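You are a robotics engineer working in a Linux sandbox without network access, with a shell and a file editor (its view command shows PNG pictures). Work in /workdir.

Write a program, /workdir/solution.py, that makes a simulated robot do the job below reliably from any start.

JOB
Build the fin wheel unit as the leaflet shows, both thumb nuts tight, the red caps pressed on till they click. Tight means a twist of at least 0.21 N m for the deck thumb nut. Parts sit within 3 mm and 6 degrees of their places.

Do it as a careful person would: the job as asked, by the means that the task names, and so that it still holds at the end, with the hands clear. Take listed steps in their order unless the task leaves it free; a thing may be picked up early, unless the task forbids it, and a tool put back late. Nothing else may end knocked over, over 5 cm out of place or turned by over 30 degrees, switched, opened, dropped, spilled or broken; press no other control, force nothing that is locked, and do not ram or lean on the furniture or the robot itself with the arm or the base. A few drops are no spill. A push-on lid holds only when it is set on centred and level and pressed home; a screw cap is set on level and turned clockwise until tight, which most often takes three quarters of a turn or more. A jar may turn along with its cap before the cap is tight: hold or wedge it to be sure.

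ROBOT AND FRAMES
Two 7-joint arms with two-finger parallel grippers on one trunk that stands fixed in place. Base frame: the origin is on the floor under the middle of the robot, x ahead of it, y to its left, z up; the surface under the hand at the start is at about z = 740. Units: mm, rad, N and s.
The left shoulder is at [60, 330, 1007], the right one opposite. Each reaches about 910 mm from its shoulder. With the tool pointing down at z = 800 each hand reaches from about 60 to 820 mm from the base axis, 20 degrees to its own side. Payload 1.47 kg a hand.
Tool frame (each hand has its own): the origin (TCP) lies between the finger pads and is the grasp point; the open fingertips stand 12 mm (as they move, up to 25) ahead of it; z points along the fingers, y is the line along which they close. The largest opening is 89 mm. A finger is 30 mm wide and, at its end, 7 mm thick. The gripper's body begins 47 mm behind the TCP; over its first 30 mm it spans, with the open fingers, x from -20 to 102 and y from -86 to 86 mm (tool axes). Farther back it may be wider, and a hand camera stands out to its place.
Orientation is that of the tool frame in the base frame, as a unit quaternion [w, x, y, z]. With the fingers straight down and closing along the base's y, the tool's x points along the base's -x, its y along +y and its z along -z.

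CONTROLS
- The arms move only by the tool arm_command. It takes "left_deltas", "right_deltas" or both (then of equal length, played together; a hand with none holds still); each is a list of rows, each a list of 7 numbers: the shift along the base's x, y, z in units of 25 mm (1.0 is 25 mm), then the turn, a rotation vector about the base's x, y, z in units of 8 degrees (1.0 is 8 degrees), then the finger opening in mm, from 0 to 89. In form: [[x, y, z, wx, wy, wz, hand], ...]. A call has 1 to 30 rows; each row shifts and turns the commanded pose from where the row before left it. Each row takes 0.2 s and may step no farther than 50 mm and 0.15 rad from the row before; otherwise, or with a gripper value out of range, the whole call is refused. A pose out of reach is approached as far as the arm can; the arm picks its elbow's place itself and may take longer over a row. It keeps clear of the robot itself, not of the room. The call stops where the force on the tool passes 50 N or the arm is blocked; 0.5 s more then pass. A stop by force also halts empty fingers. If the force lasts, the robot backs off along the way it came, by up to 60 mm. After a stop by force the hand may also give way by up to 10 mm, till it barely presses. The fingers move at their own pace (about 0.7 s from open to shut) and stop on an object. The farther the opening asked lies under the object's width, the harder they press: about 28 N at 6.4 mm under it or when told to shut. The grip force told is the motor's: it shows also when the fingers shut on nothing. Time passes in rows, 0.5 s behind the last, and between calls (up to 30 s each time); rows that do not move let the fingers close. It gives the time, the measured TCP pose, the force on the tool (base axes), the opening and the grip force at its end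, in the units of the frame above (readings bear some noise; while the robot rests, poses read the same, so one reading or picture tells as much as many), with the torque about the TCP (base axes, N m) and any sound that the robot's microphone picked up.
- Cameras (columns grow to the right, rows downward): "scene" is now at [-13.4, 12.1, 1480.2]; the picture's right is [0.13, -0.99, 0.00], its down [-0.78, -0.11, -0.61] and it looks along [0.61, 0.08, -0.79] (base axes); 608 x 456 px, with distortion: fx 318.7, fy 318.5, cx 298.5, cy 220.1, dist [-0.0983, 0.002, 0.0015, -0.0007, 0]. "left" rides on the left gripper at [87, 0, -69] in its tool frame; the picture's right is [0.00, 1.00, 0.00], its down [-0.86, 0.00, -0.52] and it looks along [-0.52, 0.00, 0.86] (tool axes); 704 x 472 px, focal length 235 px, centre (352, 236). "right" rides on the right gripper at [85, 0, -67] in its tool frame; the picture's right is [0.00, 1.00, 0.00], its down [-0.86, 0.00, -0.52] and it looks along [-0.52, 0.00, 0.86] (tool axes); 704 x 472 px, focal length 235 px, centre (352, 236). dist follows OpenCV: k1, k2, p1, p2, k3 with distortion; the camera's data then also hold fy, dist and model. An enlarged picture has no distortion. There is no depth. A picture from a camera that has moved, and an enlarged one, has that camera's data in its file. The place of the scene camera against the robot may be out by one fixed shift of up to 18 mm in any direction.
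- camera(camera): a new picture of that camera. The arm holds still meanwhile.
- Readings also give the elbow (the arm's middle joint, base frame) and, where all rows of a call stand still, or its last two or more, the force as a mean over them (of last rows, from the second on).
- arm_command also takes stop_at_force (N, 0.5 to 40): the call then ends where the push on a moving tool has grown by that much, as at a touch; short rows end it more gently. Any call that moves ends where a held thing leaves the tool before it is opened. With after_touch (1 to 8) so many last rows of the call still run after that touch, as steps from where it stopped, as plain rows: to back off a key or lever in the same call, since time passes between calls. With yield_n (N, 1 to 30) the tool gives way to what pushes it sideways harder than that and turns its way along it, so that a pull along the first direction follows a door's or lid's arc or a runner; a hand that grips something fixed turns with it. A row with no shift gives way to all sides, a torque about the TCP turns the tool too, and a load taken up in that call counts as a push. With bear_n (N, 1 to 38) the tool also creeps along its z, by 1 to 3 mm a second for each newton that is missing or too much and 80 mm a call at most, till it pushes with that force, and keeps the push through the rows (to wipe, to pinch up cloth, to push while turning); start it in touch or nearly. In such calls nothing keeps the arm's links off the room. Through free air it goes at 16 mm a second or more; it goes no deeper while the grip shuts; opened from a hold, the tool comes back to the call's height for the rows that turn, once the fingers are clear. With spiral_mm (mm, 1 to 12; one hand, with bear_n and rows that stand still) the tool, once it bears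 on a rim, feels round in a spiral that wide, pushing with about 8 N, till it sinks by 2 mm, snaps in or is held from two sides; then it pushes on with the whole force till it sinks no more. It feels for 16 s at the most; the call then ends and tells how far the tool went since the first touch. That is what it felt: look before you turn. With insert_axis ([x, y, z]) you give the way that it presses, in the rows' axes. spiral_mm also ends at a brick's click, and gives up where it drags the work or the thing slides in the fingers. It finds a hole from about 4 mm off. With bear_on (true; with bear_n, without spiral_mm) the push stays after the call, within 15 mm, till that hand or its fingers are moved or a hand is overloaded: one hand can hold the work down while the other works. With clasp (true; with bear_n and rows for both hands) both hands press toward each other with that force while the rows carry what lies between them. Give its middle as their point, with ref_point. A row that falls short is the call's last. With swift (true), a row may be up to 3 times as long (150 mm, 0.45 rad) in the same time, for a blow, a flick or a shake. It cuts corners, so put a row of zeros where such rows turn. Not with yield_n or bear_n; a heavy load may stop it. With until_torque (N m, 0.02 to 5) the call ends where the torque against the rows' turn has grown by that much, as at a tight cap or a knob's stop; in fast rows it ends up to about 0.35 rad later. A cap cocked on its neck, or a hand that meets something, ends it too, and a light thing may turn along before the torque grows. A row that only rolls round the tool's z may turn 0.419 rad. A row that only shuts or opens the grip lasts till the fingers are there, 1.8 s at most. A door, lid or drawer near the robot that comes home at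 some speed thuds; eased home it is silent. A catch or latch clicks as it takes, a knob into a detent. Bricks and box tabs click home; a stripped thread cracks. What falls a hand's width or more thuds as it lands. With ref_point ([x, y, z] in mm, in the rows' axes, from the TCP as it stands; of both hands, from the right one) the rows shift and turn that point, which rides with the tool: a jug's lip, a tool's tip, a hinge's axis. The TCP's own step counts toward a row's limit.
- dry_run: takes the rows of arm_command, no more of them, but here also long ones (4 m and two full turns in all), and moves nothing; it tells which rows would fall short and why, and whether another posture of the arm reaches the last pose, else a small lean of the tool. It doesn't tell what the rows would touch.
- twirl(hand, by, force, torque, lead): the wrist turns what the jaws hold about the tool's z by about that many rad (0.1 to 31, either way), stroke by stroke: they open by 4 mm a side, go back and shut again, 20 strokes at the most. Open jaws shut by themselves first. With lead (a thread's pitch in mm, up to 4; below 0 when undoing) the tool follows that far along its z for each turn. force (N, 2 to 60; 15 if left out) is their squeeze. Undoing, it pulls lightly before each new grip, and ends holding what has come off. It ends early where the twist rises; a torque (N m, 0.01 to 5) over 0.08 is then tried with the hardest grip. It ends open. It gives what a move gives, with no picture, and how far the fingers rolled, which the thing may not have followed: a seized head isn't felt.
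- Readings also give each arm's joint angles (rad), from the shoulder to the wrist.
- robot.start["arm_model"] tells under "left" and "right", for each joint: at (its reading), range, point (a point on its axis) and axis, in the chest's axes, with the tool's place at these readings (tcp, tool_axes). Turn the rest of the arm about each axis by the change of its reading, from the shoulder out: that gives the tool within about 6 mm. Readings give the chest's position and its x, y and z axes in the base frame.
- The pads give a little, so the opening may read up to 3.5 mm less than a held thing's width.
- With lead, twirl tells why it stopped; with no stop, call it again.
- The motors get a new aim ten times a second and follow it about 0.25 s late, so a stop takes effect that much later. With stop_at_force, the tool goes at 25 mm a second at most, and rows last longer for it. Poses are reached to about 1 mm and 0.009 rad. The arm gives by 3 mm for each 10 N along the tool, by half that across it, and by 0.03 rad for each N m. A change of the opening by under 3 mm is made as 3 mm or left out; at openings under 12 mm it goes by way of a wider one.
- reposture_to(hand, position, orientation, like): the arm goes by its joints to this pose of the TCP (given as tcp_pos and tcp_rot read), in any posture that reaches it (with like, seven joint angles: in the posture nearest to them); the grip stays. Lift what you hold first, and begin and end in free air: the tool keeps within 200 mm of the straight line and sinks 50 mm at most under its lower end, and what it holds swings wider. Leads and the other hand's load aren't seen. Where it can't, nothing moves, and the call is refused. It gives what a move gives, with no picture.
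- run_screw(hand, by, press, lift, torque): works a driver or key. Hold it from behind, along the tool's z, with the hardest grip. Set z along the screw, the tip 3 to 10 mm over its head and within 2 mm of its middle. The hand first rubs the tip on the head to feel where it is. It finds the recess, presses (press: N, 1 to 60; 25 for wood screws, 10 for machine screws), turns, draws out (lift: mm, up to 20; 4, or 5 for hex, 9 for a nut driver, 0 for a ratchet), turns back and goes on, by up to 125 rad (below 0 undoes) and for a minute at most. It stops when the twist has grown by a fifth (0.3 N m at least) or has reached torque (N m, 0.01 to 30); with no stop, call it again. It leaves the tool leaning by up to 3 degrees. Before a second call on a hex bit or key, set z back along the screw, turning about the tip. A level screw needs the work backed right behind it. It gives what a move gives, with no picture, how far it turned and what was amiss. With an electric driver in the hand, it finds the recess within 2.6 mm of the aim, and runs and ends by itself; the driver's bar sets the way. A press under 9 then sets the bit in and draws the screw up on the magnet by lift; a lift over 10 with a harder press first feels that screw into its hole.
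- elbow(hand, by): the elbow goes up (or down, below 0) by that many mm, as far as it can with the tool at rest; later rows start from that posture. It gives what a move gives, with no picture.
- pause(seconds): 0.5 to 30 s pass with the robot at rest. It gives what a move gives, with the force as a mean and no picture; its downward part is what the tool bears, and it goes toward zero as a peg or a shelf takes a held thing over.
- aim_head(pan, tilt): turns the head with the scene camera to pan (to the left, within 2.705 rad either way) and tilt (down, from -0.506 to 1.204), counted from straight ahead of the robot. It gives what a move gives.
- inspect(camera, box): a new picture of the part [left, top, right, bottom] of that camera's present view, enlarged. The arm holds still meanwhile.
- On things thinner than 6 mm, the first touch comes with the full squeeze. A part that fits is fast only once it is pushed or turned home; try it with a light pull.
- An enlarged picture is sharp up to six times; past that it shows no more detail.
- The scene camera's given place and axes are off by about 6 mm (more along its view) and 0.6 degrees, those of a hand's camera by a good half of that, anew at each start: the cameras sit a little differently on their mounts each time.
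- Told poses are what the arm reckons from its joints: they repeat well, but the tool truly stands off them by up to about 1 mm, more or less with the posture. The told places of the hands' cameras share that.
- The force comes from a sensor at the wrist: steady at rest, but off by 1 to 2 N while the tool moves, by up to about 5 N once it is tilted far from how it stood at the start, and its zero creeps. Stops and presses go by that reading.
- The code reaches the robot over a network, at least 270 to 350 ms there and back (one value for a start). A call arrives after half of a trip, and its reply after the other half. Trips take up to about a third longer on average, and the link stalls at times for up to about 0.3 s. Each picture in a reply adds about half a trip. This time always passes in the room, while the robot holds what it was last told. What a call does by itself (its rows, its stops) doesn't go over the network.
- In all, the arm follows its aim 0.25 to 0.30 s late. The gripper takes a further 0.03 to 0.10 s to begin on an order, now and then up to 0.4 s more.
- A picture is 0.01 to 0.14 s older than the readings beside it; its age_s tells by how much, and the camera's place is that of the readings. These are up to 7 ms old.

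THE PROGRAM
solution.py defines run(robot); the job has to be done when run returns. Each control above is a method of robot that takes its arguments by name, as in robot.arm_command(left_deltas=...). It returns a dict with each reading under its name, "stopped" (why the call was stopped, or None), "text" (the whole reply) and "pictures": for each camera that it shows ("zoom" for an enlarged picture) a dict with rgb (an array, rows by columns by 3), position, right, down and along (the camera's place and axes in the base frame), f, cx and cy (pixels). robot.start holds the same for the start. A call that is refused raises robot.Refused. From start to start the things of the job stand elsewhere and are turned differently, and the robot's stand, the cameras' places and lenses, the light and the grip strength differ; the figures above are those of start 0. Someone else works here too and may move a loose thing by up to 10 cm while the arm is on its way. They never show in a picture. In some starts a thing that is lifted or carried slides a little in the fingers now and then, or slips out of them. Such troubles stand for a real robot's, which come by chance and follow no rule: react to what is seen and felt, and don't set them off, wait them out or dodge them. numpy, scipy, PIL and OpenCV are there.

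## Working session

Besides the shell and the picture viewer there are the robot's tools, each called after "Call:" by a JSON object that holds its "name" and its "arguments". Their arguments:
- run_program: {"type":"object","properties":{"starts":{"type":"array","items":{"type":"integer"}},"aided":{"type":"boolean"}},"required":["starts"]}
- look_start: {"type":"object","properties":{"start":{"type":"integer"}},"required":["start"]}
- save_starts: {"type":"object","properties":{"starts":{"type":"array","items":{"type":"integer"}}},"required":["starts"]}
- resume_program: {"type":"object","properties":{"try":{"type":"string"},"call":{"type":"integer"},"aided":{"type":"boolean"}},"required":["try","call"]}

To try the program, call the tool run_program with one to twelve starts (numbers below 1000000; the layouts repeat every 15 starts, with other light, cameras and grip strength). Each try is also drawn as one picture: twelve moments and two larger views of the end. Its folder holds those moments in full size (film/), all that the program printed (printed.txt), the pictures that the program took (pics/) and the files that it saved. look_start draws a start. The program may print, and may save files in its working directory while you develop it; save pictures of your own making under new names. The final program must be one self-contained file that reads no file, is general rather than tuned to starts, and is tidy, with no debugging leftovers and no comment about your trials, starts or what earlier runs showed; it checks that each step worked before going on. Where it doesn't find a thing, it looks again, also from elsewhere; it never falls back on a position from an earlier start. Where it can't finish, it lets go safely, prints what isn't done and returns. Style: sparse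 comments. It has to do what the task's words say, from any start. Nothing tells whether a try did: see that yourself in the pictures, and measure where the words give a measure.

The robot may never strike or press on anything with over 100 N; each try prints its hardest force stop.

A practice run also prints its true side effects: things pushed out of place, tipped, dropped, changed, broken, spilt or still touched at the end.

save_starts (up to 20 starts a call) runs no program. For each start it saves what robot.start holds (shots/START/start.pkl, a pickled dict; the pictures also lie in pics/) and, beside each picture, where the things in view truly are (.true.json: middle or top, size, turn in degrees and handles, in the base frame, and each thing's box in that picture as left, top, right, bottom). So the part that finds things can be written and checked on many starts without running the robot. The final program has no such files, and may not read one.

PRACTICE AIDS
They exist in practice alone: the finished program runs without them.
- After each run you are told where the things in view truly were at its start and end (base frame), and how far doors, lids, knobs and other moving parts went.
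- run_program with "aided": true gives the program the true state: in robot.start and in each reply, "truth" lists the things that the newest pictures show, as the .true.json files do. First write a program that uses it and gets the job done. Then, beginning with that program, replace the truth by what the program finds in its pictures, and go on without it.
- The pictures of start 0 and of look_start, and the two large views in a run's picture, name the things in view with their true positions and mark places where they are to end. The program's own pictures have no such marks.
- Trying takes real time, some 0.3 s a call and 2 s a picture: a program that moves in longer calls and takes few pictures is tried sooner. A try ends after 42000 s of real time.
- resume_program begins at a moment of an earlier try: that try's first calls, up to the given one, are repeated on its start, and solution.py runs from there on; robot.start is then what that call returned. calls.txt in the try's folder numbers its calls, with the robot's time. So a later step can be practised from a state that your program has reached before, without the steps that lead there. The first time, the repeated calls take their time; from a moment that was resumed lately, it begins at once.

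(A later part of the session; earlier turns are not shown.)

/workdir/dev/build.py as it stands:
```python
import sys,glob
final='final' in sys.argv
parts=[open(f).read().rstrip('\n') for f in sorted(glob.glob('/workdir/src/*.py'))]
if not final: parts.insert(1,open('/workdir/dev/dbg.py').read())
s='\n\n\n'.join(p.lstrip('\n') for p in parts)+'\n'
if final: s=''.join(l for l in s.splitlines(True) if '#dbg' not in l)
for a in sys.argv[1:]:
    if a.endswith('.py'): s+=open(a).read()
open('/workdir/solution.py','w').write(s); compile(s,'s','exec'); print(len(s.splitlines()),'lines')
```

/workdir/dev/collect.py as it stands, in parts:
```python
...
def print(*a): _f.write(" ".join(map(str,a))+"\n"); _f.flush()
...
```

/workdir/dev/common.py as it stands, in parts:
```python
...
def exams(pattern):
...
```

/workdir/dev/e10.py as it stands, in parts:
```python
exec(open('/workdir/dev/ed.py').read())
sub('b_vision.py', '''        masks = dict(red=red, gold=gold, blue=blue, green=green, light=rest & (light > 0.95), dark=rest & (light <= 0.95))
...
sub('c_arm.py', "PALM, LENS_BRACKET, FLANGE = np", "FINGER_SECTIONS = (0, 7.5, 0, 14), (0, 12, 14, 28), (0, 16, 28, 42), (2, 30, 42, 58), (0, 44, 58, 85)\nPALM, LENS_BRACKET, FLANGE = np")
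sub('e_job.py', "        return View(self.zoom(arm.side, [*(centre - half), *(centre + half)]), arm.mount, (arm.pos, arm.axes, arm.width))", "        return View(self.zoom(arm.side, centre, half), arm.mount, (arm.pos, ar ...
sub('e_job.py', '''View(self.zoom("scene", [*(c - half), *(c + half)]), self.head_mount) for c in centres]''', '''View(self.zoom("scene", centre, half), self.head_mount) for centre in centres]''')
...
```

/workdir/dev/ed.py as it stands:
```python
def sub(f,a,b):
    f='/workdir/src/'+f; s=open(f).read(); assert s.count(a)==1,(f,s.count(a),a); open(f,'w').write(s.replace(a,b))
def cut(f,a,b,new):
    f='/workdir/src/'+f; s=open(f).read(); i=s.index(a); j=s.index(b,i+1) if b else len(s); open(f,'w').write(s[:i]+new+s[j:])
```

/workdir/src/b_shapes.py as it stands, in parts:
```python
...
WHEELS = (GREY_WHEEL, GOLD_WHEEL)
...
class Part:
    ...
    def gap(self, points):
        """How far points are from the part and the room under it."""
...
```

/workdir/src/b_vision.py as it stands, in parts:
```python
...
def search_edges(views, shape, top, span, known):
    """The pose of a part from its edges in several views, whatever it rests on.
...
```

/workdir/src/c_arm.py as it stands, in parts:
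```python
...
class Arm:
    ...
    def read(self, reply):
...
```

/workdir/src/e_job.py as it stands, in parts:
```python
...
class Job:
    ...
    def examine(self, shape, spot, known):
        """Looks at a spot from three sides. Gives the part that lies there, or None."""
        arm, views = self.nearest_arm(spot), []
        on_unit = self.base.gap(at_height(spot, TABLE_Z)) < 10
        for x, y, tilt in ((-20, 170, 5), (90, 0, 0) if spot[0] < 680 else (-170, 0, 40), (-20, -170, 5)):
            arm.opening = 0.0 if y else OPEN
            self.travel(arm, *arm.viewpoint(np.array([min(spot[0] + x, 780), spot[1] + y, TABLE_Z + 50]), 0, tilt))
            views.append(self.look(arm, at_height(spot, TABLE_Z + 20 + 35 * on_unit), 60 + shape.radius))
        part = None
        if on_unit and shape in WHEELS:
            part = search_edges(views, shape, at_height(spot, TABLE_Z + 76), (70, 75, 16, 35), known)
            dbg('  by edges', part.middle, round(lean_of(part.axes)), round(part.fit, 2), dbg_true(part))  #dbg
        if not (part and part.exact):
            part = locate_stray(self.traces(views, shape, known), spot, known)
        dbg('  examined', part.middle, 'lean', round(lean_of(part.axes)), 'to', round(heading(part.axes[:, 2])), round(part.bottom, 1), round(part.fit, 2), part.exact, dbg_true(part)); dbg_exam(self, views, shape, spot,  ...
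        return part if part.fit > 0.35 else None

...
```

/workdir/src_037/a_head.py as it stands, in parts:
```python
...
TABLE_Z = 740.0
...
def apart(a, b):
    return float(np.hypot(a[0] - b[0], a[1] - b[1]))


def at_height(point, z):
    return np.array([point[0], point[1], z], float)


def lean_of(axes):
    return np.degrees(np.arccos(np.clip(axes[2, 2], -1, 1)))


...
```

Call:
{"name": "run_program", "arguments": {"starts": [1007,1006,3], "aided": true}}

```text
start 1007: the program ran to its end; ended at 4077 s after 1833 calls; force stops 0; side effects: none; picture: runs/045_start1007/film.png
truly, at the start (base frame, mm): drive gear middle [837.0, -271.0, 763.0], turned 50.0 degrees; pulling wheel middle [547.0, -121.0, 747.0], turned 138.0 degrees; drive gear middle [485.0, -403.0, 763.0], turned 178.0 degrees; sealing wheel middle [489.0, 102.0, 747.0], turned -139.0 degrees; drive gear middle [726.0, 163.0, 763.0], turned -88.0 degrees; pulling wheel middle [706.0, -261.0, 747.0], turned -40.0 degrees; drive gear middle [768.0, -103.0, 763.0], turned -26.0 degrees; sealing wheel middle [560.0, -10.0, 747.0], turned 128.0 degrees; idler gear middle [660.0, -173.0, 751.0], turned 90.0 degrees; deck plate middle [610.0, 271.0, 751.0], turned -4.0 degrees; wheel cap middle [576.0, 165.0, 747.0], turned -141.0 degrees; wheel cap middle [510.0, 436.0, 747.0], turned 132.0 degrees; wheel cap middle [781.0, 306.0, 747.0], turned 95.0 degrees; wheel cap middle [757.0, 450.0, 747.0], turned -104.0 degrees; deck thumb nut middle [536.0, -194.0, 755.0], turned -55.0 degrees; deck thumb nut middle [593.0, -336.0, 755.0], turned -107.0 degrees
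truly, at the end (base frame, mm): drive gear middle [650.0, 45.0, 783.0], turned 89.0 degrees; pulling wheel middle [700.0, 45.0, 799.0], turned 94.0 degrees; drive gear middle [700.0, -45.0, 783.0], turned -39.0 degrees; sealing wheel middle [700.0, -45.0, 799.0], turned -99.0 degrees; drive gear middle [700.0, 45.0, 783.0], turned -26.0 degrees; pulling wheel middle [650.0, 45.0, 799.0], turned 30.0 degrees; drive gear middle [650.0, -45.0, 783.0], turned -131.0 degrees; sealing wheel middle [650.0, -45.0, 799.0], turned 109.0 degrees; idler gear middle [700.0, 0.0, 771.0], turned 108.0 degrees; deck plate middle [675.0, -1.0, 796.0], turned -90.0 degrees; wheel cap middle [700.0, 45.0, 813.0], turned -144.0 degrees; wheel cap middle [700.0, -45.0, 813.0], turned 88.0 degrees; wheel cap middle [652.0, 3.0, 797.0], turned -40.0 degrees; wheel cap middle [650.0, 45.0, 813.0], turned -154.0 degrees; deck thumb nut middle [675.0, -110.0, 805.0], turned -63.0 degrees; deck thumb nut middle [675.0, 110.0, 805.0], turned -58.0 degrees
Looking again: dropped on purpose
Looking again: the idler gear is not where it was seen
Looking again: dropped on purpose
Looking again: dropped on purpose
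Looking again: dropped on purpose
Looking again: the left arm was stopped: stopped in row 1 (left hand): the held thing left the tool; the commanded pose is now the measured one
Looking again: dropped on purpose
The nut holds against 0.27 N m.
Looking again: dropped on purpose
The nut holds against 0.27 N m.
Looking again: dropped on purpose
Looking again: dropped on purpose
Looking again: dropped on purpose
Looking again: dropped on purpose
Looking again: the fallen part does not come along
Looking again: the fallen part does not come along
Looking again: the fallen part does not come along
Looking again: dropped on purpose
The arm keeps its posture: it found no way there; nothing moved
Looking again: no wheel cap is in sight
Looking again: no wheel cap is in sight
Looking again: no wheel cap is in sight
Looking again: no wheel cap is in sight
Looking again: no wheel cap is in sight
Looking again: no wheel cap is in sight
Looking again: no wheel cap is in sight
Stopped: the wheel cap could not be fitted
Not fitted: wheel cap

start 1006: the program ran to its end; ended at 3734 s after 1474 calls; force stops 0; side effects: none; picture: runs/045_start1006/film.png
truly, at the start (base frame, mm): drive gear middle [608.0, -272.0, 763.0], turned 79.0 degrees; pulling wheel middle [700.0, -296.0, 747.0], turned -100.0 degrees; drive gear middle [497.0, -512.0, 763.0], turned 165.0 degrees; sealing wheel middle [502.0, 239.0, 747.0], turned 84.0 degrees; drive gear middle [767.0, -36.0, 763.0], turned 118.0 degrees; pulling wheel middle [554.0, -179.0, 747.0], turned -34.0 degrees; drive gear middle [819.0, -349.0, 763.0], turned 32.0 degrees; sealing wheel middle [481.0, 21.0, 747.0], turned 4.0 degrees; idler gear middle [472.0, -269.0, 751.0], turned 99.0 degrees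; deck plate middle [665.0, 139.0, 751.0], turned -1.0 degrees; wheel cap middle [520.0, 361.0, 747.0], turned -63.0 degrees; wheel cap middle [602.0, 312.0, 747.0], turned 138.0 degrees; wheel cap middle [716.0, 373.0, 747.0], turned 81.0 degrees; wheel cap middle [835.0, 220.0, 747.0], turned -106.0 degrees; deck thumb nut middle [755.0, -167.0, 755.0], turned -24.0 degrees; deck thumb nut middle [631.0, -410.0, 755.0], turned -132.0 degrees
truly, at the end (base frame, mm): drive gear middle [700.0, -145.0, 783.0], turned 136.0 degrees; pulling wheel middle [650.0, -55.0, 799.0], turned -108.0 degrees; drive gear middle [700.0, -55.0, 783.0], turned 118.0 degrees; sealing wheel middle [680.0, -139.0, 818.0], turned 68.0 degrees; drive gear middle [650.0, -145.0, 783.0], turned -179.0 degrees; pulling wheel middle [700.0, -55.0, 799.0], turned -122.0 degrees; drive gear middle [650.0, -55.0, 783.0], turned 72.0 degrees; sealing wheel middle [700.0, -145.0, 799.0], turned -104.0 degrees; idler gear middle [700.0, -100.0, 771.0], turned 177.0 degrees; deck plate middle [675.0, -101.0, 796.0], turned -90.0 degrees; wheel cap middle [520.0, 361.0, 747.0], turned -63.0 degrees; wheel cap middle [602.0, 312.0, 747.0], turned 138.0 degrees; wheel cap middle [716.0, 373.0, 747.0], turned 81.0 degrees; wheel cap middle [835.0, 220.0, 747.0], turned -106.0 degrees; deck thumb nut middle [675.0, -210.0, 805.0], turned -123.0 degrees; deck thumb nut middle [675.0, 10.0, 805.0], turned -38.0 degrees
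Looking again: dropped on purpose
Looking again: dropped on purpose
Looking again: dropped on purpose
Looking again: dropped on purpose
Looking again: the deck plate slipped out
Looking again: the thumb nut slipped out
The nut holds against 0.24 N m.
Looking again: the thumb nut slipped out
The nut holds against 0.24 N m.
Looking again: dropped on purpose
Looking again: dropped on purpose
Looking again: dropped on purpose
Looking again: no sealing wheel is in sight
Looking again: no sealing wheel is in sight
Looking again: no sealing wheel is in sight
Looking again: no sealing wheel is in sight
Looking again: no sealing wheel is in sight
Looking again: no sealing wheel is in sight
Looking again: no sealing wheel is in sight
Stopped: the sealing wheel could not be fitted
Not fitted: sealing wheel, wheel cap, wheel cap, wheel cap, wheel cap

start 3: the program ran to its end; ended at 2915 s after 1237 calls; force stops 0; side effects: none; picture: runs/045_start3/film.png
truly, at the start (base frame, mm): drive gear middle [725.0, -360.0, 763.0], turned 95.0 degrees; pulling wheel middle [528.0, 46.0, 747.0], turned -25.0 degrees; drive gear middle [619.0, -130.0, 763.0], turned 160.0 degrees; sealing wheel middle [507.0, 150.0, 747.0], turned -91.0 degrees; drive gear middle [699.0, -129.0, 763.0], turned -90.0 degrees; pulling wheel middle [535.0, -133.0, 747.0], turned -163.0 degrees; drive gear middle [724.0, -259.0, 763.0], turned -169.0 degrees; sealing wheel middle [776.0, -20.0, 747.0], turned 120.0 degrees; idler gear middle [465.0, -333.0, 751.0], turned -7.0 degrees; deck plate middle [635.0, 332.0, 751.0], turned -7.0 degrees; wheel cap middle [561.0, 541.0, 747.0], turned -117.0 degrees; wheel cap middle [877.0, 456.0, 747.0], turned 83.0 degrees; wheel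 cap middle [462.0, 292.0, 747.0], turned 8.0 degrees; wheel cap middle [694.0, 443.0, 747.0], turned -153.0 degrees; deck thumb nut middle [597.0, 7.0, 755.0], turned 49.0 degrees; deck thumb nut middle [493.0, -210.0, 755.0], turned -151.0 degrees
truly, at the end (base frame, mm): drive gear middle [650.0, 55.0, 783.0], turned 93.0 degrees; pulling wheel middle [700.0, 145.0, 799.0], turned 20.0 degrees; drive gear middle [700.0, 145.0, 783.0], turned -160.0 degrees; sealing wheel middle [700.0, 55.0, 799.0], turned -146.0 degrees; drive gear middle [700.0, 55.0, 783.0], turned -86.0 degrees; pulling wheel middle [650.0, 145.0, 799.0], turned 127.0 degrees; drive gear middle [650.0, 145.0, 783.0], turned -173.0 degrees; sealing wheel middle [650.0, 55.0, 799.0], turned 153.0 degrees; idler gear middle [700.0, 100.0, 771.0], turned 51.0 degrees; deck plate middle [675.0, 100.0, 796.0], turned -90.0 degrees; wheel cap middle [700.0, 55.0, 813.0], turned 128.0 degrees; wheel cap middle [649.0, 146.0, 827.0], turned 68.0 degrees; wheel cap middle [700.0, 145.0, 813.0], turned 74.0 degrees; wheel cap middle [650.0, 145.0, 813.0], turned 179.0 degrees; deck thumb nut middle [675.0, -10.0, 805.0], turned 8.0 degrees; deck thumb nut middle [675.0, 210.0, 805.0], turned -118.0 degrees
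Looking again: dropped on purpose
Looking again: dropped on purpose
Looking again: dropped on purpose
The nut holds against 0.25 N m.
The nut holds against 0.23 N m.
Looking again: dropped on purpose
Looking again: dropped on purpose
Looking again: dropped on purpose
Looking again: dropped on purpose
Looking again: dropped on purpose
Looking again: dropped on purpose
Looking again: no wheel cap is in sight
Looking again: no wheel cap is in sight
Looking again: no wheel cap is in sight
Looking again: no wheel cap is in sight
Looking again: no wheel cap is in sight
Looking again: no wheel cap is in sight
Looking again: no wheel cap is in sight
Stopped: the wheel cap could not be fitted
Not fitted: wheel cap
```

```bash
cd /workdir && for s in 1007 1006 3; do echo "..... $s $(grep -c DROPPED runs/045_start$s/dbg.txt)"; n=$(grep -n DROPPED runs/045_start$s/dbg.txt | tail -1 | cut -d: -f1); tail -n +$n runs/045_start$s/dbg.txt | grep -v -E "parked|unit|placed|push|held|shut|press" | cut -c1-150 | awk '/RETRY no/{exit} {print}' | head -17; done
```

```text
..... 1007 11
DROPPED 15 wheel cap 1 [-24. -33.] | true [  1.32  36.2  -11.4 ] dyaw 0.0 tilt 180 z [790.0, 804.0]
RETRY dropped on purpose
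  SHORT left hand out of reach, approached as far as the arm can: row 2 (row 2: joint 1 at its end (1 is at the shoulder); short by 10.0 mm and 0.0 ra
  OFF [ -0.02   2.22 -10.47] [-0.14  0.04  0.55]
UNTWIST left [1.218, -1.459, -1.1, 2.037, -1.237, 1.927, 0.899]
UNTWIST left [-0.642, -0.087, -0.045, 2.159, -0.007, 1.068, 0.01]
survey sea:762,-47 1
  suspect [684.93   5.77 750.  ] 0.26
  examined [646.93   0.27 802.43] lean 90 to -157 789.5 0.08 False | true [ 5.07  2.73 -5.43] dyaw -0.0 tilt 180 z [790.0, 804.0]
  suspect [ 344.93 -720.23  750.  ] 0.0
  suspect [648.93  -6.23 750.  ] 0.92
  examined [653.93   2.77 802.5 ] lean 90 to 21 789.5 0.26 False | true [-1.93  0.23 -5.5 ] dyaw 0.0 tilt 180 z [790.0, 804.0]
  suspect [ 344.93 -720.23  750.  ] 0.0
  suspect [1072.93 -200.23  750.  ] 0.88
  examined [1096.93 -152.23  753.  ] lean 90 to -134 740.0 -0.08 False | true [-396.93  107.23   60.  ] dyaw -0.0 tilt 0 z [806.0, 820.0]
  suspect [1028.93 -130.23  750.  ] 0.87
  examined [1104.93  -58.23  745.  ] lean 0 to 0 740.0 0.0 False | true [-404.93   13.23   68.  ] dyaw -0.0 tilt 0 z [806.0, 820.0]
..... 1006 7
DROPPED 11 sealing wheel 2 [ 12. -43.] | true [-7.24  4.8  10.1 ] dyaw 8.0 tilt 44 z [791.0, 845.0]
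RETRY dropped on purpose
survey whe:521,362 whe:603,312 whe:716,373 whe:833,219 0
  suspect [ 345.4  -820.58  750.  ] 0.0
  by edges [703.75 -69.95 811.74] 49 0.17 | true [-23.75 -69.05   6.26] dyaw -0.3 tilt 44 z [791.0, 845.0]
  examined [685.5  -53.58 796.51] lean 0 to -91 789.5 -0.0 False | true [ -5.5  -85.42  21.49] dyaw 1.9 tilt 44 z [791.0, 845.0]
  by edges [ 682.86 -141.4   815.1 ] 36 0.4 | true [-2.86  2.4   2.9 ] dyaw 3.9 tilt 44 z [791.0, 845.0]
  examined [ 679.81 -144.08  814.62] lean 41 to -178 793.4 0.2 False | true [0.19 5.08 3.38] dyaw -21.5 tilt 44 z [791.0, 845.0]
  suspect [ 675.4  -178.58  750.  ] 0.37
  by edges [ 682.43 -140.69  815.25] 36 0.36 | true [-2.43  1.69  2.75] dyaw 1.4 tilt 44 z [791.0, 845.0]
  examined [ 676.4  -141.58  796.51] lean 0 to -130 789.5 0.11 False | true [ 3.6   2.58 21.49] dyaw -21.6 tilt 44 z [791.0, 845.0]
  suspect [ 675.4  -122.58  750.  ] 0.15
  by edges [ 682.37 -140.73  816.12] 36 0.35 | true [-2.37  1.73  1.88] dyaw -1.1 tilt 44 z [791.0, 845.0]
  examined [ 679.4  -137.58  819.62] lean 40 to 178 798.6 0.22 False | true [ 0.6  -1.42 -1.62] dyaw 23.7 tilt 44 z [791.0, 845.0]
  suspect [ 345.4  -820.58  750.  ] 0.0
  suspect [ 637.4  -172.58  750.  ] 0.01
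  suspect [ 345.4  -820.58  750.  ] 0.0
..... 3 9
DROPPED 15 wheel cap 1 [-27.  47.] | true [ 2.32 -3.53  4.19] dyaw -0.0 tilt 0 z [806.0, 820.0]
RETRY dropped on purpose
survey  0
  suspect [ 344.51 -618.93  750.  ] 0.0
  suspect [ 344.51 -618.93  750.  ] 0.0
  suspect [564.51 171.07 750.  ] 0.81
  examined [640.51 147.07 802.48] lean 90 to 159 789.5 0.0 False | true [ 9.49 -2.07 10.52] dyaw 0.0 tilt 0 z [806.0, 820.0]
  suspect [ 344.51 -618.93  750.  ] 0.0
  suspect [606.51  27.07 750.  ] 0.78
  examined [662.51  39.07 794.48] lean 0 to 0 789.5 0.0 False | true [37.49 15.93 18.52] dyaw -0.0 tilt 0 z [806.0, 820.0]
  suspect [ 344.51 -618.93  750.  ] 0.0
  suspect [ 344.51 -618.93  750.  ] 0.0
  suspect [ 344.51 -618.93  750.  ] 0.0
  suspect [ 344.51 -618.93  750.  ] 0.0
```

```bash
cd /workdir && cat > dev/t33.py <<'E'
exec(open('/workdir/dev/common.py').read())
seen={}; rows=[]
for d in exams('04[3-5]*'):
    if d['shape'] not in WHEELS or not d['truth'] or d['known'][0].gap(at_height(d['spot'],TABLE_Z))>10: continue
    c=[x for x in d['truth'] if x['name']==d['name'] and x['centre'][2]>790 and all(np.linalg.norm(p.middle-x['centre'])>6 for p in d['known'] if p.shape is d['shape']) and apart(x['centre'],d['spot'])<75]
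    key=(d['run'],d['name'],len(d['known']),bool(c)); seen[key]=seen.get(key,0)+1
    if seen[key]>2: continue
    out=[]
    for lean in (35,50):
        q=search_edges(d['views'],d['shape'],at_height(d['spot'],TABLE_Z+76),(70,75,16,lean),d['known'])
        out.append('%.2f/%d/%s'%(q.fit,lean_of(q.axes),round(np.linalg.norm(q.middle-c[0]['centre']),1) if c else '-'))
    print(d['run'][-8:],d['name'][:4],c[0]['tilt'] if c else None,*out,flush=True)
E
timeout 570 python3 dev/t33.py
```

```text
tart1010 pull 90 0.23/49/0.6 0.19/50/68.2
tart1010 pull 47 0.58/41/1.5 0.71/51/3.7
tart1010 pull None 0.13/35/- 0.14/43/-
tart1010 seal None 0.12/2/- 0.19/50/-
tart1009 pull None 0.20/39/- 0.18/44/-
tart1009 pull None 0.28/49/- 0.16/50/-
4_start3 pull 90 0.24/31/3.9 0.30/44/48.0
4_start3 pull 90 0.34/45/19.2 0.23/44/48.9
tart1006 pull None 0.19/30/- 0.16/46/-
tart1006 pull 33 0.81/33/1.0 0.81/32/1.1
tart1006 seal None 0.14/7/- 0.16/46/-
tart1006 seal 31 0.63/29/1.2 0.61/29/1.3
tart1006 seal None 0.25/49/- 0.26/46/-
tart1006 seal 44 0.38/36/4.8 0.85/45/0.9
tart1007 pull 31 0.84/31/0.6 0.85/32/0.6
tart1007 pull None 0.15/6/- 0.12/47/-
5_start3 pull 90 0.13/35/80.5 0.25/44/48.3
5_start3 pull None 0.79/0/- 0.79/0/-
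```

```bash
cd /workdir && python3 - <<'E'
exec(open('/workdir/dev/ed.py').read())
sub('e_job.py','(70, 75, 16, 35)','(70, 75, 16, 50)')
E
python3 dev/build.py && cp -r src src_046 && cat > dev/check.py <<'E'
import sys,re
# reads pasted "truly, at the end" lines is not possible: judge from the run's own files if present
E
rm dev/check.py; ls runs/045_start3
```

```text
1802 lines
calls.txt
dbg.txt
exam.pkl
film
film.png
pics
printed.txt
solution.py
views.pkl
```

Call:
{"name": "run_program", "arguments": {"starts": [1013,1014,1015,1016,1017,1018,1019,1020,1021,1022]}}

```text
start 1013: the program ran to its end; ended at 1992 s after 702 calls; force stops 0; side effects: none; picture: runs/046_start1013/film.png
truly, at the start (base frame, mm): drive gear middle [570.0, -238.0, 763.0], turned -9.0 degrees; pulling wheel middle [771.0, 129.0, 747.0], turned 125.0 degrees; drive gear middle [629.0, -90.0, 763.0], turned 114.0 degrees; sealing wheel middle [475.0, 379.0, 747.0], turned 162.0 degrees; drive gear middle [760.0, -71.0, 763.0], turned 1.0 degrees; pulling wheel middle [540.0, 72.0, 747.0], turned 10.0 degrees; drive gear middle [768.0, 21.0, 763.0], turned 37.0 degrees; sealing wheel middle [534.0, 178.0, 747.0], turned 157.0 degrees; idler gear middle [498.0, -139.0, 751.0], turned 98.0 degrees; deck plate middle [666.0, 309.0, 751.0], turned -10.0 degrees; wheel cap middle [467.0, 182.0, 747.0], turned 48.0 degrees; wheel cap middle [767.0, 424.0, 747.0], turned 41.0 degrees; wheel cap middle [557.0, 481.0, 747.0], turned 97.0 degrees; wheel cap middle [685.0, 443.0, 747.0], turned -119.0 degrees; deck thumb nut middle [493.0, -217.0, 755.0], turned -114.0 degrees; deck thumb nut middle [722.0, -180.0, 755.0], turned 176.0 degrees
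truly, at the end (base frame, mm): drive gear middle [700.0, 55.0, 783.0], turned -6.0 degrees; pulling wheel middle [650.0, 144.0, 799.0], turned 78.0 degrees; drive gear middle [700.0, 145.0, 783.0], turned 134.0 degrees; sealing wheel middle [700.0, 55.0, 799.0], turned 115.0 degrees; drive gear middle [650.0, 145.0, 783.0], turned 18.0 degrees; pulling wheel middle [700.0, 145.0, 799.0], turned 74.0 degrees; drive gear middle [650.0, 55.0, 783.0], turned 16.0 degrees; sealing wheel middle [650.0, 55.0, 799.0], turned -164.0 degrees; idler gear middle [700.0, 100.0, 771.0], turned 88.0 degrees; deck plate middle [675.0, 100.0, 796.0], turned -90.0 degrees; wheel cap middle [700.0, 145.0, 813.0], turned 53.0 degrees; wheel cap middle [650.0, 55.0, 813.0], turned 51.0 degrees; wheel cap middle [700.0, 55.0, 813.0], turned 59.0 degrees; wheel cap middle [650.0, 145.0, 813.0], turned -147.0 degrees; deck thumb nut middle [675.0, 210.0, 805.0], turned -83.0 degrees; deck thumb nut middle [675.0, -10.0, 805.0], turned 178.0 degrees
Looking again: the drive gear slipped out
The nut holds against 0.29 N m.
The nut holds against 0.28 N m.
Looking again: the pulling wheel slipped out
Looking again: the sealing wheel slipped out
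Looking again: the sealing wheel slipped out
Looking again: the wheel cap slipped out
Looking again: the left arm was stopped: stopped in row 1 (left hand): the held thing left the tool; the commanded pose is now the measured one
The fin wheel unit is built.

start 1014: the simulator could not run this start; take another

start 1015: the program ran to its end; ended at 1720 s after 589 calls; force stops 0; side effects: none; picture: runs/046_start1015/film.png
truly, at the start (base frame, mm): drive gear middle [687.0, -278.0, 763.0], turned -170.0 degrees; pulling wheel middle [549.0, -97.0, 747.0], turned -3.0 degrees; drive gear middle [632.0, -388.0, 763.0], turned 160.0 degrees; sealing wheel middle [810.0, -50.0, 747.0], turned 113.0 degrees; drive gear middle [811.0, -210.0, 763.0], turned 93.0 degrees; pulling wheel middle [521.0, -10.0, 747.0], turned 52.0 degrees; drive gear middle [725.0, -404.0, 763.0], turned 46.0 degrees; sealing wheel middle [525.0, -233.0, 747.0], turned 95.0 degrees; idler gear middle [479.0, -141.0, 751.0], turned 0.0 degrees; deck plate middle [591.0, 129.0, 751.0], turned 3.0 degrees; wheel cap middle [593.0, 281.0, 747.0], turned -160.0 degrees; wheel cap middle [488.0, 256.0, 747.0], turned -43.0 degrees; wheel cap middle [495.0, 338.0, 747.0], turned -130.0 degrees; wheel cap middle [774.0, 172.0, 747.0], turned -56.0 degrees; deck thumb nut middle [549.0, -387.0, 755.0], turned 86.0 degrees; deck thumb nut middle [577.0, -533.0, 755.0], turned -108.0 degrees
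truly, at the end (base frame, mm): drive gear middle [700.0, -145.0, 783.0], turned -121.0 degrees; pulling wheel middle [650.0, -55.0, 799.0], turned -65.0 degrees; drive gear middle [700.0, -55.0, 783.0], turned -136.0 degrees; sealing wheel middle [650.0, -145.0, 799.0], turned 138.0 degrees; drive gear middle [650.0, -146.0, 783.0], turned 78.0 degrees; pulling wheel middle [700.0, -55.0, 799.0], turned 43.0 degrees; drive gear middle [650.0, -55.0, 783.0], turned 55.0 degrees; sealing wheel middle [700.0, -145.0, 799.0], turned 59.0 degrees; idler gear middle [700.0, -100.0, 771.0], turned 3.0 degrees; deck plate middle [675.0, -100.0, 796.0], turned 90.0 degrees; wheel cap middle [650.0, -55.0, 813.0], turned 173.0 degrees; wheel cap middle [700.0, -55.0, 813.0], turned -72.0 degrees; wheel cap middle [700.0, -145.0, 813.0], turned -170.0 degrees; wheel cap middle [650.0, -145.0, 813.0], turned -84.0 degrees; deck thumb nut middle [675.0, -210.0, 805.0], turned 94.0 degrees; deck thumb nut middle [675.0, 10.0, 805.0], turned -68.0 degrees
Looking again: the drive gear slipped out
The nut holds against 0.23 N m.
The nut holds against 0.24 N m.
Looking again: the pulling wheel is not where it was seen
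The fin wheel unit is built.

start 1016: the program ran to its end; ended at 1703 s after 537 calls; force stops 0; side effects: none; picture: runs/046_start1016/film.png
truly, at the start (base frame, mm): drive gear middle [547.0, -119.0, 763.0], turned 10.0 degrees; pulling wheel middle [542.0, -211.0, 747.0], turned 19.0 degrees; drive gear middle [429.0, -75.0, 763.0], turned 95.0 degrees; sealing wheel middle [482.0, 433.0, 747.0], turned 16.0 degrees; drive gear middle [673.0, -276.0, 763.0], turned 6.0 degrees; pulling wheel middle [774.0, -132.0, 747.0], turned 144.0 degrees; drive gear middle [631.0, -368.0, 763.0], turned -61.0 degrees; sealing wheel middle [537.0, -2.0, 747.0], turned -86.0 degrees; idler gear middle [761.0, -372.0, 751.0], turned 97.0 degrees; deck plate middle [594.0, 244.0, 751.0], turned 12.0 degrees; wheel cap middle [787.0, 132.0, 747.0], turned -157.0 degrees; wheel cap middle [550.0, 390.0, 747.0], turned 180.0 degrees; wheel cap middle [881.0, 406.0, 747.0], turned -28.0 degrees; wheel cap middle [781.0, 297.0, 747.0], turned -55.0 degrees; deck thumb nut middle [517.0, -290.0, 755.0], turned -50.0 degrees; deck thumb nut middle [454.0, -215.0, 755.0], turned -63.0 degrees
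truly, at the end (base frame, mm): drive gear middle [700.0, 45.0, 783.0], turned 36.0 degrees; pulling wheel middle [700.0, 45.0, 799.0], turned 36.0 degrees; drive gear middle [650.0, 44.0, 783.0], turned 65.0 degrees; sealing wheel middle [650.0, -45.0, 799.0], turned 1.0 degrees; drive gear middle [650.0, -45.0, 783.0], turned 1.0 degrees; pulling wheel middle [650.0, 44.0, 799.0], turned 125.0 degrees; drive gear middle [700.0, -45.0, 783.0], turned -30.0 degrees; sealing wheel middle [700.0, -45.0, 799.0], turned -150.0 degrees; idler gear middle [700.0, 0.0, 771.0], turned 142.0 degrees; deck plate middle [675.0, 0.0, 796.0], turned -90.0 degrees; wheel cap middle [650.0, 45.0, 813.0], turned -167.0 degrees; wheel cap middle [700.0, 45.0, 813.0], turned 148.0 degrees; wheel cap middle [650.0, -45.0, 813.0], turned -74.0 degrees; wheel cap middle [700.0, -45.0, 813.0], turned -84.0 degrees; deck thumb nut middle [675.0, -110.0, 805.0], turned -47.0 degrees; deck thumb nut middle [675.0, 110.0, 805.0], turned -33.0 degrees
The nut holds against 0.23 N m.
The nut holds against 0.25 N m.
The fin wheel unit is built.

start 1017: the program ran to its end; ended at 1587 s after 542 calls; force stops 0; side effects: none; picture: runs/046_start1017/film.png
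truly, at the start (base frame, mm): drive gear middle [799.0, -324.0, 763.0], turned 65.0 degrees; pulling wheel middle [794.0, -1.0, 747.0], turned 23.0 degrees; drive gear middle [537.0, -473.0, 763.0], turned -56.0 degrees; sealing wheel middle [575.0, -148.0, 747.0], turned -88.0 degrees; drive gear middle [653.0, -263.0, 763.0], turned 170.0 degrees; pulling wheel middle [685.0, -341.0, 747.0], turned 89.0 degrees; drive gear middle [497.0, -227.0, 763.0], turned 16.0 degrees; sealing wheel middle [484.0, -100.0, 747.0], turned 157.0 degrees; idler gear middle [747.0, -416.0, 751.0], turned -93.0 degrees; deck plate middle [644.0, 145.0, 751.0], turned 0.0 degrees; wheel cap middle [652.0, 55.0, 747.0], turned 90.0 degrees; wheel cap middle [559.0, 29.0, 747.0], turned -123.0 degrees; wheel cap middle [557.0, 265.0, 747.0], turned 59.0 degrees; wheel cap middle [776.0, 320.0, 747.0], turned -36.0 degrees; deck thumb nut middle [458.0, -522.0, 755.0], turned 59.0 degrees; deck thumb nut middle [487.0, -391.0, 755.0], turned 143.0 degrees
truly, at the end (base frame, mm): drive gear middle [650.0, -145.0, 783.0], turned 81.0 degrees; pulling wheel middle [650.0, -55.0, 799.0], turned 23.0 degrees; drive gear middle [700.0, -145.0, 783.0], turned 19.0 degrees; sealing wheel middle [650.0, -145.0, 799.0], turned -99.0 degrees; drive gear middle [650.0, -55.0, 783.0], turned 82.0 degrees; pulling wheel middle [700.0, -55.0, 799.0], turned 114.0 degrees; drive gear middle [700.0, -55.0, 783.0], turned 54.0 degrees; sealing wheel middle [700.0, -145.0, 799.0], turned 140.0 degrees; idler gear middle [700.0, -100.0, 771.0], turned -36.0 degrees; deck plate middle [675.0, -100.0, 796.0], turned 90.0 degrees; wheel cap middle [650.0, -145.0, 813.0], turned 14.0 degrees; wheel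 cap middle [700.0, -55.0, 813.0], turned -135.0 degrees; wheel cap middle [700.0, -145.0, 813.0], turned 23.0 degrees; wheel cap middle [650.0, -55.0, 813.0], turned -68.0 degrees; deck thumb nut middle [675.0, -210.0, 805.0], turned 82.0 degrees; deck thumb nut middle [675.0, 10.0, 805.0], turned 170.0 degrees
The nut holds against 0.29 N m.
The nut holds against 0.26 N m.
Looking again: the pulling wheel slipped out
Looking again: the pulling wheel slipped out
The fin wheel unit is built.

start 1018: the program ran to its end; ended at 1713 s after 576 calls; force stops 0; side effects: none; picture: runs/046_start1018/film.png
truly, at the start (base frame, mm): drive gear middle [491.0, -313.0, 763.0], turned -67.0 degrees; pulling wheel middle [642.0, -170.0, 747.0], turned -37.0 degrees; drive gear middle [704.0, -274.0, 763.0], turned 2.0 degrees; sealing wheel middle [474.0, 157.0, 747.0], turned 17.0 degrees; drive gear middle [509.0, -183.0, 763.0], turned -92.0 degrees; pulling wheel middle [462.0, -102.0, 747.0], turned 91.0 degrees; drive gear middle [737.0, -170.0, 763.0], turned -162.0 degrees; sealing wheel middle [538.0, -27.0, 747.0], turned -17.0 degrees; idler gear middle [728.0, -439.0, 751.0], turned 98.0 degrees; deck plate middle [663.0, 245.0, 751.0], turned 7.0 degrees; wheel cap middle [547.0, 49.0, 747.0], turned 92.0 degrees; wheel cap middle [609.0, 354.0, 747.0], turned 160.0 degrees; wheel cap middle [839.0, 47.0, 747.0], turned -106.0 degrees; wheel cap middle [480.0, 368.0, 747.0], turned 120.0 degrees; deck thumb nut middle [558.0, -102.0, 755.0], turned -143.0 degrees; deck thumb nut middle [852.0, -272.0, 755.0], turned 104.0 degrees
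truly, at the end (base frame, mm): drive gear middle [700.0, 45.0, 783.0], turned 0.0 degrees; pulling wheel middle [650.0, 45.0, 799.0], turned 7.0 degrees; drive gear middle [650.0, 45.0, 783.0], turned 8.0 degrees; sealing wheel middle [650.0, -45.0, 799.0], turned 8.0 degrees; drive gear middle [700.0, -45.0, 783.0], turned -88.0 degrees; pulling wheel middle [700.0, 45.0, 799.0], turned 120.0 degrees; drive gear middle [650.0, -45.0, 783.0], turned -171.0 degrees; sealing wheel middle [700.0, -45.0, 799.0], turned -88.0 degrees; idler gear middle [700.0, 0.0, 771.0], turned 144.0 degrees; deck plate middle [675.0, 0.0, 796.0], turned -90.0 degrees; wheel cap middle [700.0, 45.0, 813.0], turned 88.0 degrees; wheel cap middle [650.0, 45.0, 813.0], turned 132.0 degrees; wheel cap middle [650.0, -45.0, 813.0], turned -103.0 degrees; wheel cap middle [700.0, -45.0, 813.0], turned 84.0 degrees; deck thumb nut middle [675.0, 110.0, 805.0], turned -129.0 degrees; deck thumb nut middle [675.0, -110.0, 805.0], turned 120.0 degrees
Looking again: the drive gear is not where it was seen
The nut holds against 0.22 N m.
The nut holds against 0.23 N m.
The fin wheel unit is built.

start 1019: the program ran to its end; ended at 1685 s after 542 calls; force stops 0; side effects: none; picture: runs/046_start1019/film.png
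truly, at the start (base frame, mm): drive gear middle [494.0, -39.0, 763.0], turned 13.0 degrees; pulling wheel middle [468.0, -150.0, 747.0], turned 79.0 degrees; drive gear middle [503.0, -277.0, 763.0], turned 39.0 degrees; sealing wheel middle [498.0, 53.0, 747.0], turned 150.0 degrees; drive gear middle [606.0, -325.0, 763.0], turned -32.0 degrees; pulling wheel middle [569.0, -143.0, 747.0], turned -67.0 degrees; drive gear middle [555.0, -412.0, 763.0], turned -11.0 degrees; sealing wheel middle [585.0, 7.0, 747.0], turned 126.0 degrees; idler gear middle [754.0, -252.0, 751.0], turned -171.0 degrees; deck plate middle [683.0, 150.0, 751.0], turned 3.0 degrees; wheel cap middle [553.0, 308.0, 747.0], turned 126.0 degrees; wheel cap middle [739.0, 251.0, 747.0], turned 126.0 degrees; wheel cap middle [651.0, 345.0, 747.0], turned -126.0 degrees; wheel cap middle [466.0, 193.0, 747.0], turned 160.0 degrees; deck thumb nut middle [773.0, -91.0, 755.0], turned 63.0 degrees; deck thumb nut middle [773.0, -384.0, 755.0], turned -110.0 degrees
truly, at the end (base frame, mm): drive gear middle [700.0, -55.0, 783.0], turned 33.0 degrees; pulling wheel middle [700.0, -55.0, 799.0], turned 93.0 degrees; drive gear middle [650.0, -55.0, 783.0], turned 31.0 degrees; sealing wheel middle [700.0, -145.0, 799.0], turned 117.0 degrees; drive gear middle [650.0, -145.0, 783.0], turned -32.0 degrees; pulling wheel middle [650.0, -55.0, 799.0], turned -89.0 degrees; drive gear middle [700.0, -145.0, 783.0], turned 57.0 degrees; sealing wheel middle [650.0, -145.0, 799.0], turned 148.0 degrees; idler gear middle [700.0, -100.0, 771.0], turned -79.0 degrees; deck plate middle [675.0, -100.0, 796.0], turned 90.0 degrees; wheel cap middle [700.0, -145.0, 813.0], turned 91.0 degrees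; wheel cap middle [650.0, -145.0, 813.0], turned 94.0 degrees; wheel cap middle [650.0, -55.0, 813.0], turned -158.0 degrees; wheel cap middle [700.0, -55.0, 813.0], turned 131.0 degrees; deck thumb nut middle [675.0, -210.0, 805.0], turned 59.0 degrees; deck thumb nut middle [675.0, 10.0, 805.0], turned -64.0 degrees
The nut holds against 0.27 N m.
The nut holds against 0.25 N m.
The fin wheel unit is built.

start 1020: the program ran to its end; ended at 1693 s after 549 calls; force stops 0; side effects: none; picture: runs/046_start1020/film.png
truly, at the start (base frame, mm): drive gear middle [586.0, -98.0, 763.0], turned 96.0 degrees; pulling wheel middle [780.0, -29.0, 747.0], turned 52.0 degrees; drive gear middle [625.0, -315.0, 763.0], turned 164.0 degrees; sealing wheel middle [561.0, 224.0, 747.0], turned -47.0 degrees; drive gear middle [556.0, -197.0, 763.0], turned -78.0 degrees; pulling wheel middle [505.0, -53.0, 747.0], turned 84.0 degrees; drive gear middle [723.0, -124.0, 763.0], turned -127.0 degrees; sealing wheel middle [525.0, 395.0, 747.0], turned -43.0 degrees; idler gear middle [585.0, 69.0, 751.0], turned -159.0 degrees; deck plate middle [680.0, 441.0, 751.0], turned -75.0 degrees; wheel cap middle [494.0, 193.0, 747.0], turned -60.0 degrees; wheel cap middle [490.0, 261.0, 747.0], turned -4.0 degrees; wheel cap middle [698.0, 254.0, 747.0], turned -116.0 degrees; wheel cap middle [774.0, 269.0, 747.0], turned -161.0 degrees; deck thumb nut middle [454.0, -246.0, 755.0], turned -140.0 degrees; deck thumb nut middle [547.0, -293.0, 755.0], turned -42.0 degrees
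truly, at the end (base frame, mm): drive gear middle [700.0, 145.0, 783.0], turned 77.0 degrees; pulling wheel middle [650.0, 144.0, 799.0], turned 81.0 degrees; drive gear middle [650.0, 145.0, 783.0], turned -159.0 degrees; sealing wheel middle [650.0, 55.0, 799.0], turned -15.0 degrees; drive gear middle [700.0, 55.0, 783.0], turned -89.0 degrees; pulling wheel middle [700.0, 145.0, 799.0], turned 138.0 degrees; drive gear middle [650.0, 55.0, 783.0], turned -135.0 degrees; sealing wheel middle [700.0, 55.0, 799.0], turned -90.0 degrees; idler gear middle [700.0, 100.0, 771.0], turned 165.0 degrees; deck plate middle [676.0, 100.0, 796.0], turned -90.0 degrees; wheel cap middle [700.0, 145.0, 813.0], turned -62.0 degrees; wheel cap middle [700.0, 55.0, 813.0], turned -21.0 degrees; wheel cap middle [650.0, 55.0, 813.0], turned 128.0 degrees; wheel cap middle [650.0, 145.0, 813.0], turned -173.0 degrees; deck thumb nut middle [675.0, 210.0, 805.0], turned -110.0 degrees; deck thumb nut middle [675.0, -10.0, 805.0], turned -30.0 degrees
Looking again: the drive gear slipped out
The nut holds against 0.27 N m.
The nut holds against 0.25 N m.
The fin wheel unit is built.

start 1021: the program ran to its end; ended at 1449 s after 493 calls; force stops 0; side effects: none; picture: runs/046_start1021/film.png
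truly, at the start (base frame, mm): drive gear middle [608.0, -272.0, 763.0], turned 79.0 degrees; pulling wheel middle [700.0, -296.0, 747.0], turned -100.0 degrees; drive gear middle [497.0, -512.0, 763.0], turned 165.0 degrees; sealing wheel middle [502.0, 239.0, 747.0], turned 84.0 degrees; drive gear middle [767.0, -36.0, 763.0], turned 118.0 degrees; pulling wheel middle [554.0, -179.0, 747.0], turned -34.0 degrees; drive gear middle [819.0, -349.0, 763.0], turned 32.0 degrees; sealing wheel middle [481.0, 21.0, 747.0], turned 4.0 degrees; idler gear middle [472.0, -269.0, 751.0], turned 99.0 degrees; deck plate middle [665.0, 139.0, 751.0], turned -1.0 degrees; wheel cap middle [520.0, 361.0, 747.0], turned -63.0 degrees; wheel cap middle [602.0, 312.0, 747.0], turned 138.0 degrees; wheel cap middle [716.0, 373.0, 747.0], turned 81.0 degrees; wheel cap middle [835.0, 220.0, 747.0], turned -106.0 degrees; deck thumb nut middle [755.0, -167.0, 755.0], turned -24.0 degrees; deck thumb nut middle [631.0, -410.0, 755.0], turned -132.0 degrees
truly, at the end (base frame, mm): drive gear middle [700.0, -145.0, 783.0], turned 128.0 degrees; pulling wheel middle [650.0, -56.0, 799.0], turned -64.0 degrees; sealing wheel middle [650.0, -145.0, 799.0], turned 74.0 degrees; drive gear middle [650.0, -145.0, 783.0], turned 134.0 degrees; pulling wheel middle [700.0, -55.0, 799.0], turned -59.0 degrees; drive gear middle [650.0, -55.0, 783.0], turned 56.0 degrees; sealing wheel middle [700.0, -145.0, 799.0], turned -51.0 degrees; idler gear middle [700.0, -100.0, 771.0], turned 140.0 degrees; deck plate middle [675.0, -100.0, 796.0], turned 90.0 degrees; wheel cap middle [700.0, -55.0, 813.0], turned -99.0 degrees; wheel cap middle [700.0, -145.0, 813.0], turned 101.0 degrees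; wheel cap middle [650.0, -55.0, 813.0], turned 44.0 degrees; wheel cap middle [650.0, -145.0, 813.0], turned -133.0 degrees; deck thumb nut middle [675.0, -210.0, 805.0], turned -28.0 degrees; deck thumb nut middle [675.0, 10.0, 805.0], turned -105.0 degrees
The nut holds against 0.28 N m.
The nut holds against 0.30 N m.
The fin wheel unit is built.

start 1022: the program ran to its end; ended at 1764 s after 585 calls; force stops 0; side effects: none; picture: runs/046_start1022/film.png
truly, at the start (base frame, mm): drive gear middle [837.0, -271.0, 763.0], turned 50.0 degrees; pulling wheel middle [547.0, -121.0, 747.0], turned 138.0 degrees; drive gear middle [485.0, -403.0, 763.0], turned 178.0 degrees; sealing wheel middle [489.0, 102.0, 747.0], turned -139.0 degrees; drive gear middle [726.0, 163.0, 763.0], turned -88.0 degrees; pulling wheel middle [706.0, -261.0, 747.0], turned -40.0 degrees; drive gear middle [768.0, -103.0, 763.0], turned -26.0 degrees; sealing wheel middle [560.0, -10.0, 747.0], turned 128.0 degrees; idler gear middle [660.0, -173.0, 751.0], turned 90.0 degrees; deck plate middle [610.0, 271.0, 751.0], turned -4.0 degrees; wheel cap middle [576.0, 165.0, 747.0], turned -141.0 degrees; wheel cap middle [510.0, 436.0, 747.0], turned 132.0 degrees; wheel cap middle [781.0, 306.0, 747.0], turned 95.0 degrees; wheel cap middle [757.0, 450.0, 747.0], turned -104.0 degrees; deck thumb nut middle [536.0, -194.0, 755.0], turned -55.0 degrees; deck thumb nut middle [593.0, -336.0, 755.0], turned -107.0 degrees
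truly, at the end (base frame, mm): drive gear middle [700.0, -45.0, 783.0], turned 65.0 degrees; pulling wheel middle [700.0, 45.0, 799.0], turned 166.0 degrees; drive gear middle [700.0, 45.0, 783.0], turned -134.0 degrees; sealing wheel middle [700.0, -45.0, 799.0], turned -175.0 degrees; drive gear middle [650.0, 44.0, 783.0], turned 0.0 degrees; pulling wheel middle [650.0, 44.0, 799.0], turned -60.0 degrees; drive gear middle [650.0, -45.0, 783.0], turned -2.0 degrees; sealing wheel middle [650.0, -45.0, 799.0], turned 118.0 degrees; idler gear middle [700.0, 0.0, 771.0], turned 133.0 degrees; deck plate middle [676.0, 0.0, 796.0], turned -90.0 degrees; wheel cap middle [700.0, 45.0, 813.0], turned -149.0 degrees; wheel cap middle [700.0, -45.0, 813.0], turned 87.0 degrees; wheel cap middle [650.0, -45.0, 813.0], turned 28.0 degrees; wheel cap middle [650.0, 45.0, 813.0], turned -136.0 degrees; deck thumb nut middle [675.0, 110.0, 805.0], turned -37.0 degrees; deck thumb nut middle [675.0, -110.0, 805.0], turned -98.0 degrees
The nut holds against 0.25 N m.
Looking again: the thumb nut is not where it was seen
The nut holds against 0.27 N m.
Looking again: the pulling wheel slipped out
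The fin wheel unit is built.
```

```bash
cd /workdir; grep -E "STEP [1-4] |placed" runs/046_start1021/dbg.txt | head -10 | cut -c1-70; for s in 1013 1015 1017 1020 1022; do echo "== $s"; grep -E "RETRY|TURNOVER|examined|STOP|placed.* 0\.[0-3][0-9]? *(None)?$" runs/046_start$s/dbg.txt | sed -E 's/stopped in row [0-9]+ //; s/; the commanded pose is now the measured one//' | cut -c1-110; done
```

```text
  placed [ 0.26 -0.11 -0.82] 0.66 
STEP 1 drive gear right 6 -24 80 -3.7 None
  placed [ 0.13  0.17 -0.59] 0.68 
STEP 2 drive gear right 0 8 52 -3.6 None
  placed [ 0.16 -0.25 -0.62] 0.74 
STEP 3 drive gear right 18 0 24 -3.8 None
  placed [ 0.25  0.05 -0.56] 0.85 
STEP 4 drive gear right 18 0 16 -4.4 None
  placed [ 0.03 -0.14 -0.59] 0.8 
  placed [ 0.17  0.44 -0.29] 0.99 
== 1013
  STOP (right hand): the held thing left the tool [758.  -70.2 858. ]
RETRY the drive gear slipped out
  placed [-0.02  0.07 -3.41] 0.14 
  examined [749.42 -63.61 763.  ] lean 0 to 0 740.0 0.98 False 
  STOP (left hand): the held thing left the tool [540.2  72.3 828.7]
RETRY the pulling wheel slipped out
  placed [0.03 0.17 3.99] 0.14 
  examined [540.68  73.98 747.  ] lean 0 to 0 740.0 1.0 False 
  STOP (left hand): the held thing left the tool [534.3 178.1 819.5]
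RETRY the sealing wheel slipped out
  placed [0.02 0.05 5.43] 0.05 
  examined [532.   180.89 747.  ] lean 0 to 0 740.0 1.0 False 
  STOP (left hand): the held thing left the tool [586.4 122.9 856. ]
RETRY the sealing wheel slipped out
  placed [0.06 0.12 7.52] 0.06 
  examined [552.01 168.34 747.  ] lean 0 to 0 740.0 1.0 False 
RETRY the wheel cap slipped out
  STOP (left hand): the held thing left the tool [765.9 424.3 859.4]
RETRY the left arm was stopped: (left hand): the held thing left the tool
  placed [ 0.01  0.01 -0.54] 0.1 
  examined [623.92 412.14 748.35] lean 180 to 1 741.3 0.82 False 
TURNOVER left (1, 30) (-41, 60) [ 620.  -160.   764.6] 90
  examined [ 623.   -158.    753.55] lean 91 to -42 740.5 0.88 False 
TURNOVER right (-42, 0) (17, 60) [ 620.   -160.    750.91] 31
  examined [ 621.87 -159.72  747.  ] lean 0 to 0 742.0 0.86 False 
== 1015
  STOP (right hand): the held thing left the tool [ 809.2 -210.5  869.2]
RETRY the drive gear slipped out
  placed [ 0.02  0.02 -3.35] 0.14 
  examined [ 809.67 -207.36  763.  ] lean 0 to 0 740.0 0.91 False 
RETRY the pulling wheel is not where it was seen
  placed [-0.01  0.23  4.12] 0.08 
  examined [545.65 -42.55 747.  ] lean 0 to 0 740.0 1.0 False 
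== 1017
  STOP (right hand): the held thing left the tool [ 684.4 -341.5  822.7]
RETRY the pulling wheel slipped out
  placed [-0.02 -0.11  4.32] 0.13 
  examined [ 684.35 -342.54  747.  ] lean 0 to 0 740.0 1.0 False 
  STOP (left hand): the held thing left the tool [790.3   0.9 861.2]
RETRY the pulling wheel slipped out
  placed [0.07 0.05 4.58] 0.11 
  examined [842.18  49.32 747.  ] lean 0 to 0 740.0 0.81 False 
== 1020
  STOP (left hand): the held thing left the tool [616.3  16.8 870. ]
RETRY the drive gear slipped out
  placed [-0.05  0.03 -3.3 ] 0.11 
  examined [563.44 -78.07 763.  ] lean 0 to 0 740.0 0.96 False 
== 1022
RETRY the thumb nut is not where it was seen
  placed [-0.05  0.03  4.09] 0.03 
  examined [ 666.06 -342.69  755.  ] lean 0 to 0 740.0 0.78 False 
  STOP (right hand): the held thing left the tool [ 546.8 -120.4  834.8]
RETRY the pulling wheel slipped out
  placed [0.09 0.14 7.23] 0.07 
  examined [ 549.17 -125.34  747.  ] lean 0 to 0 740.0 0.98 False 
```

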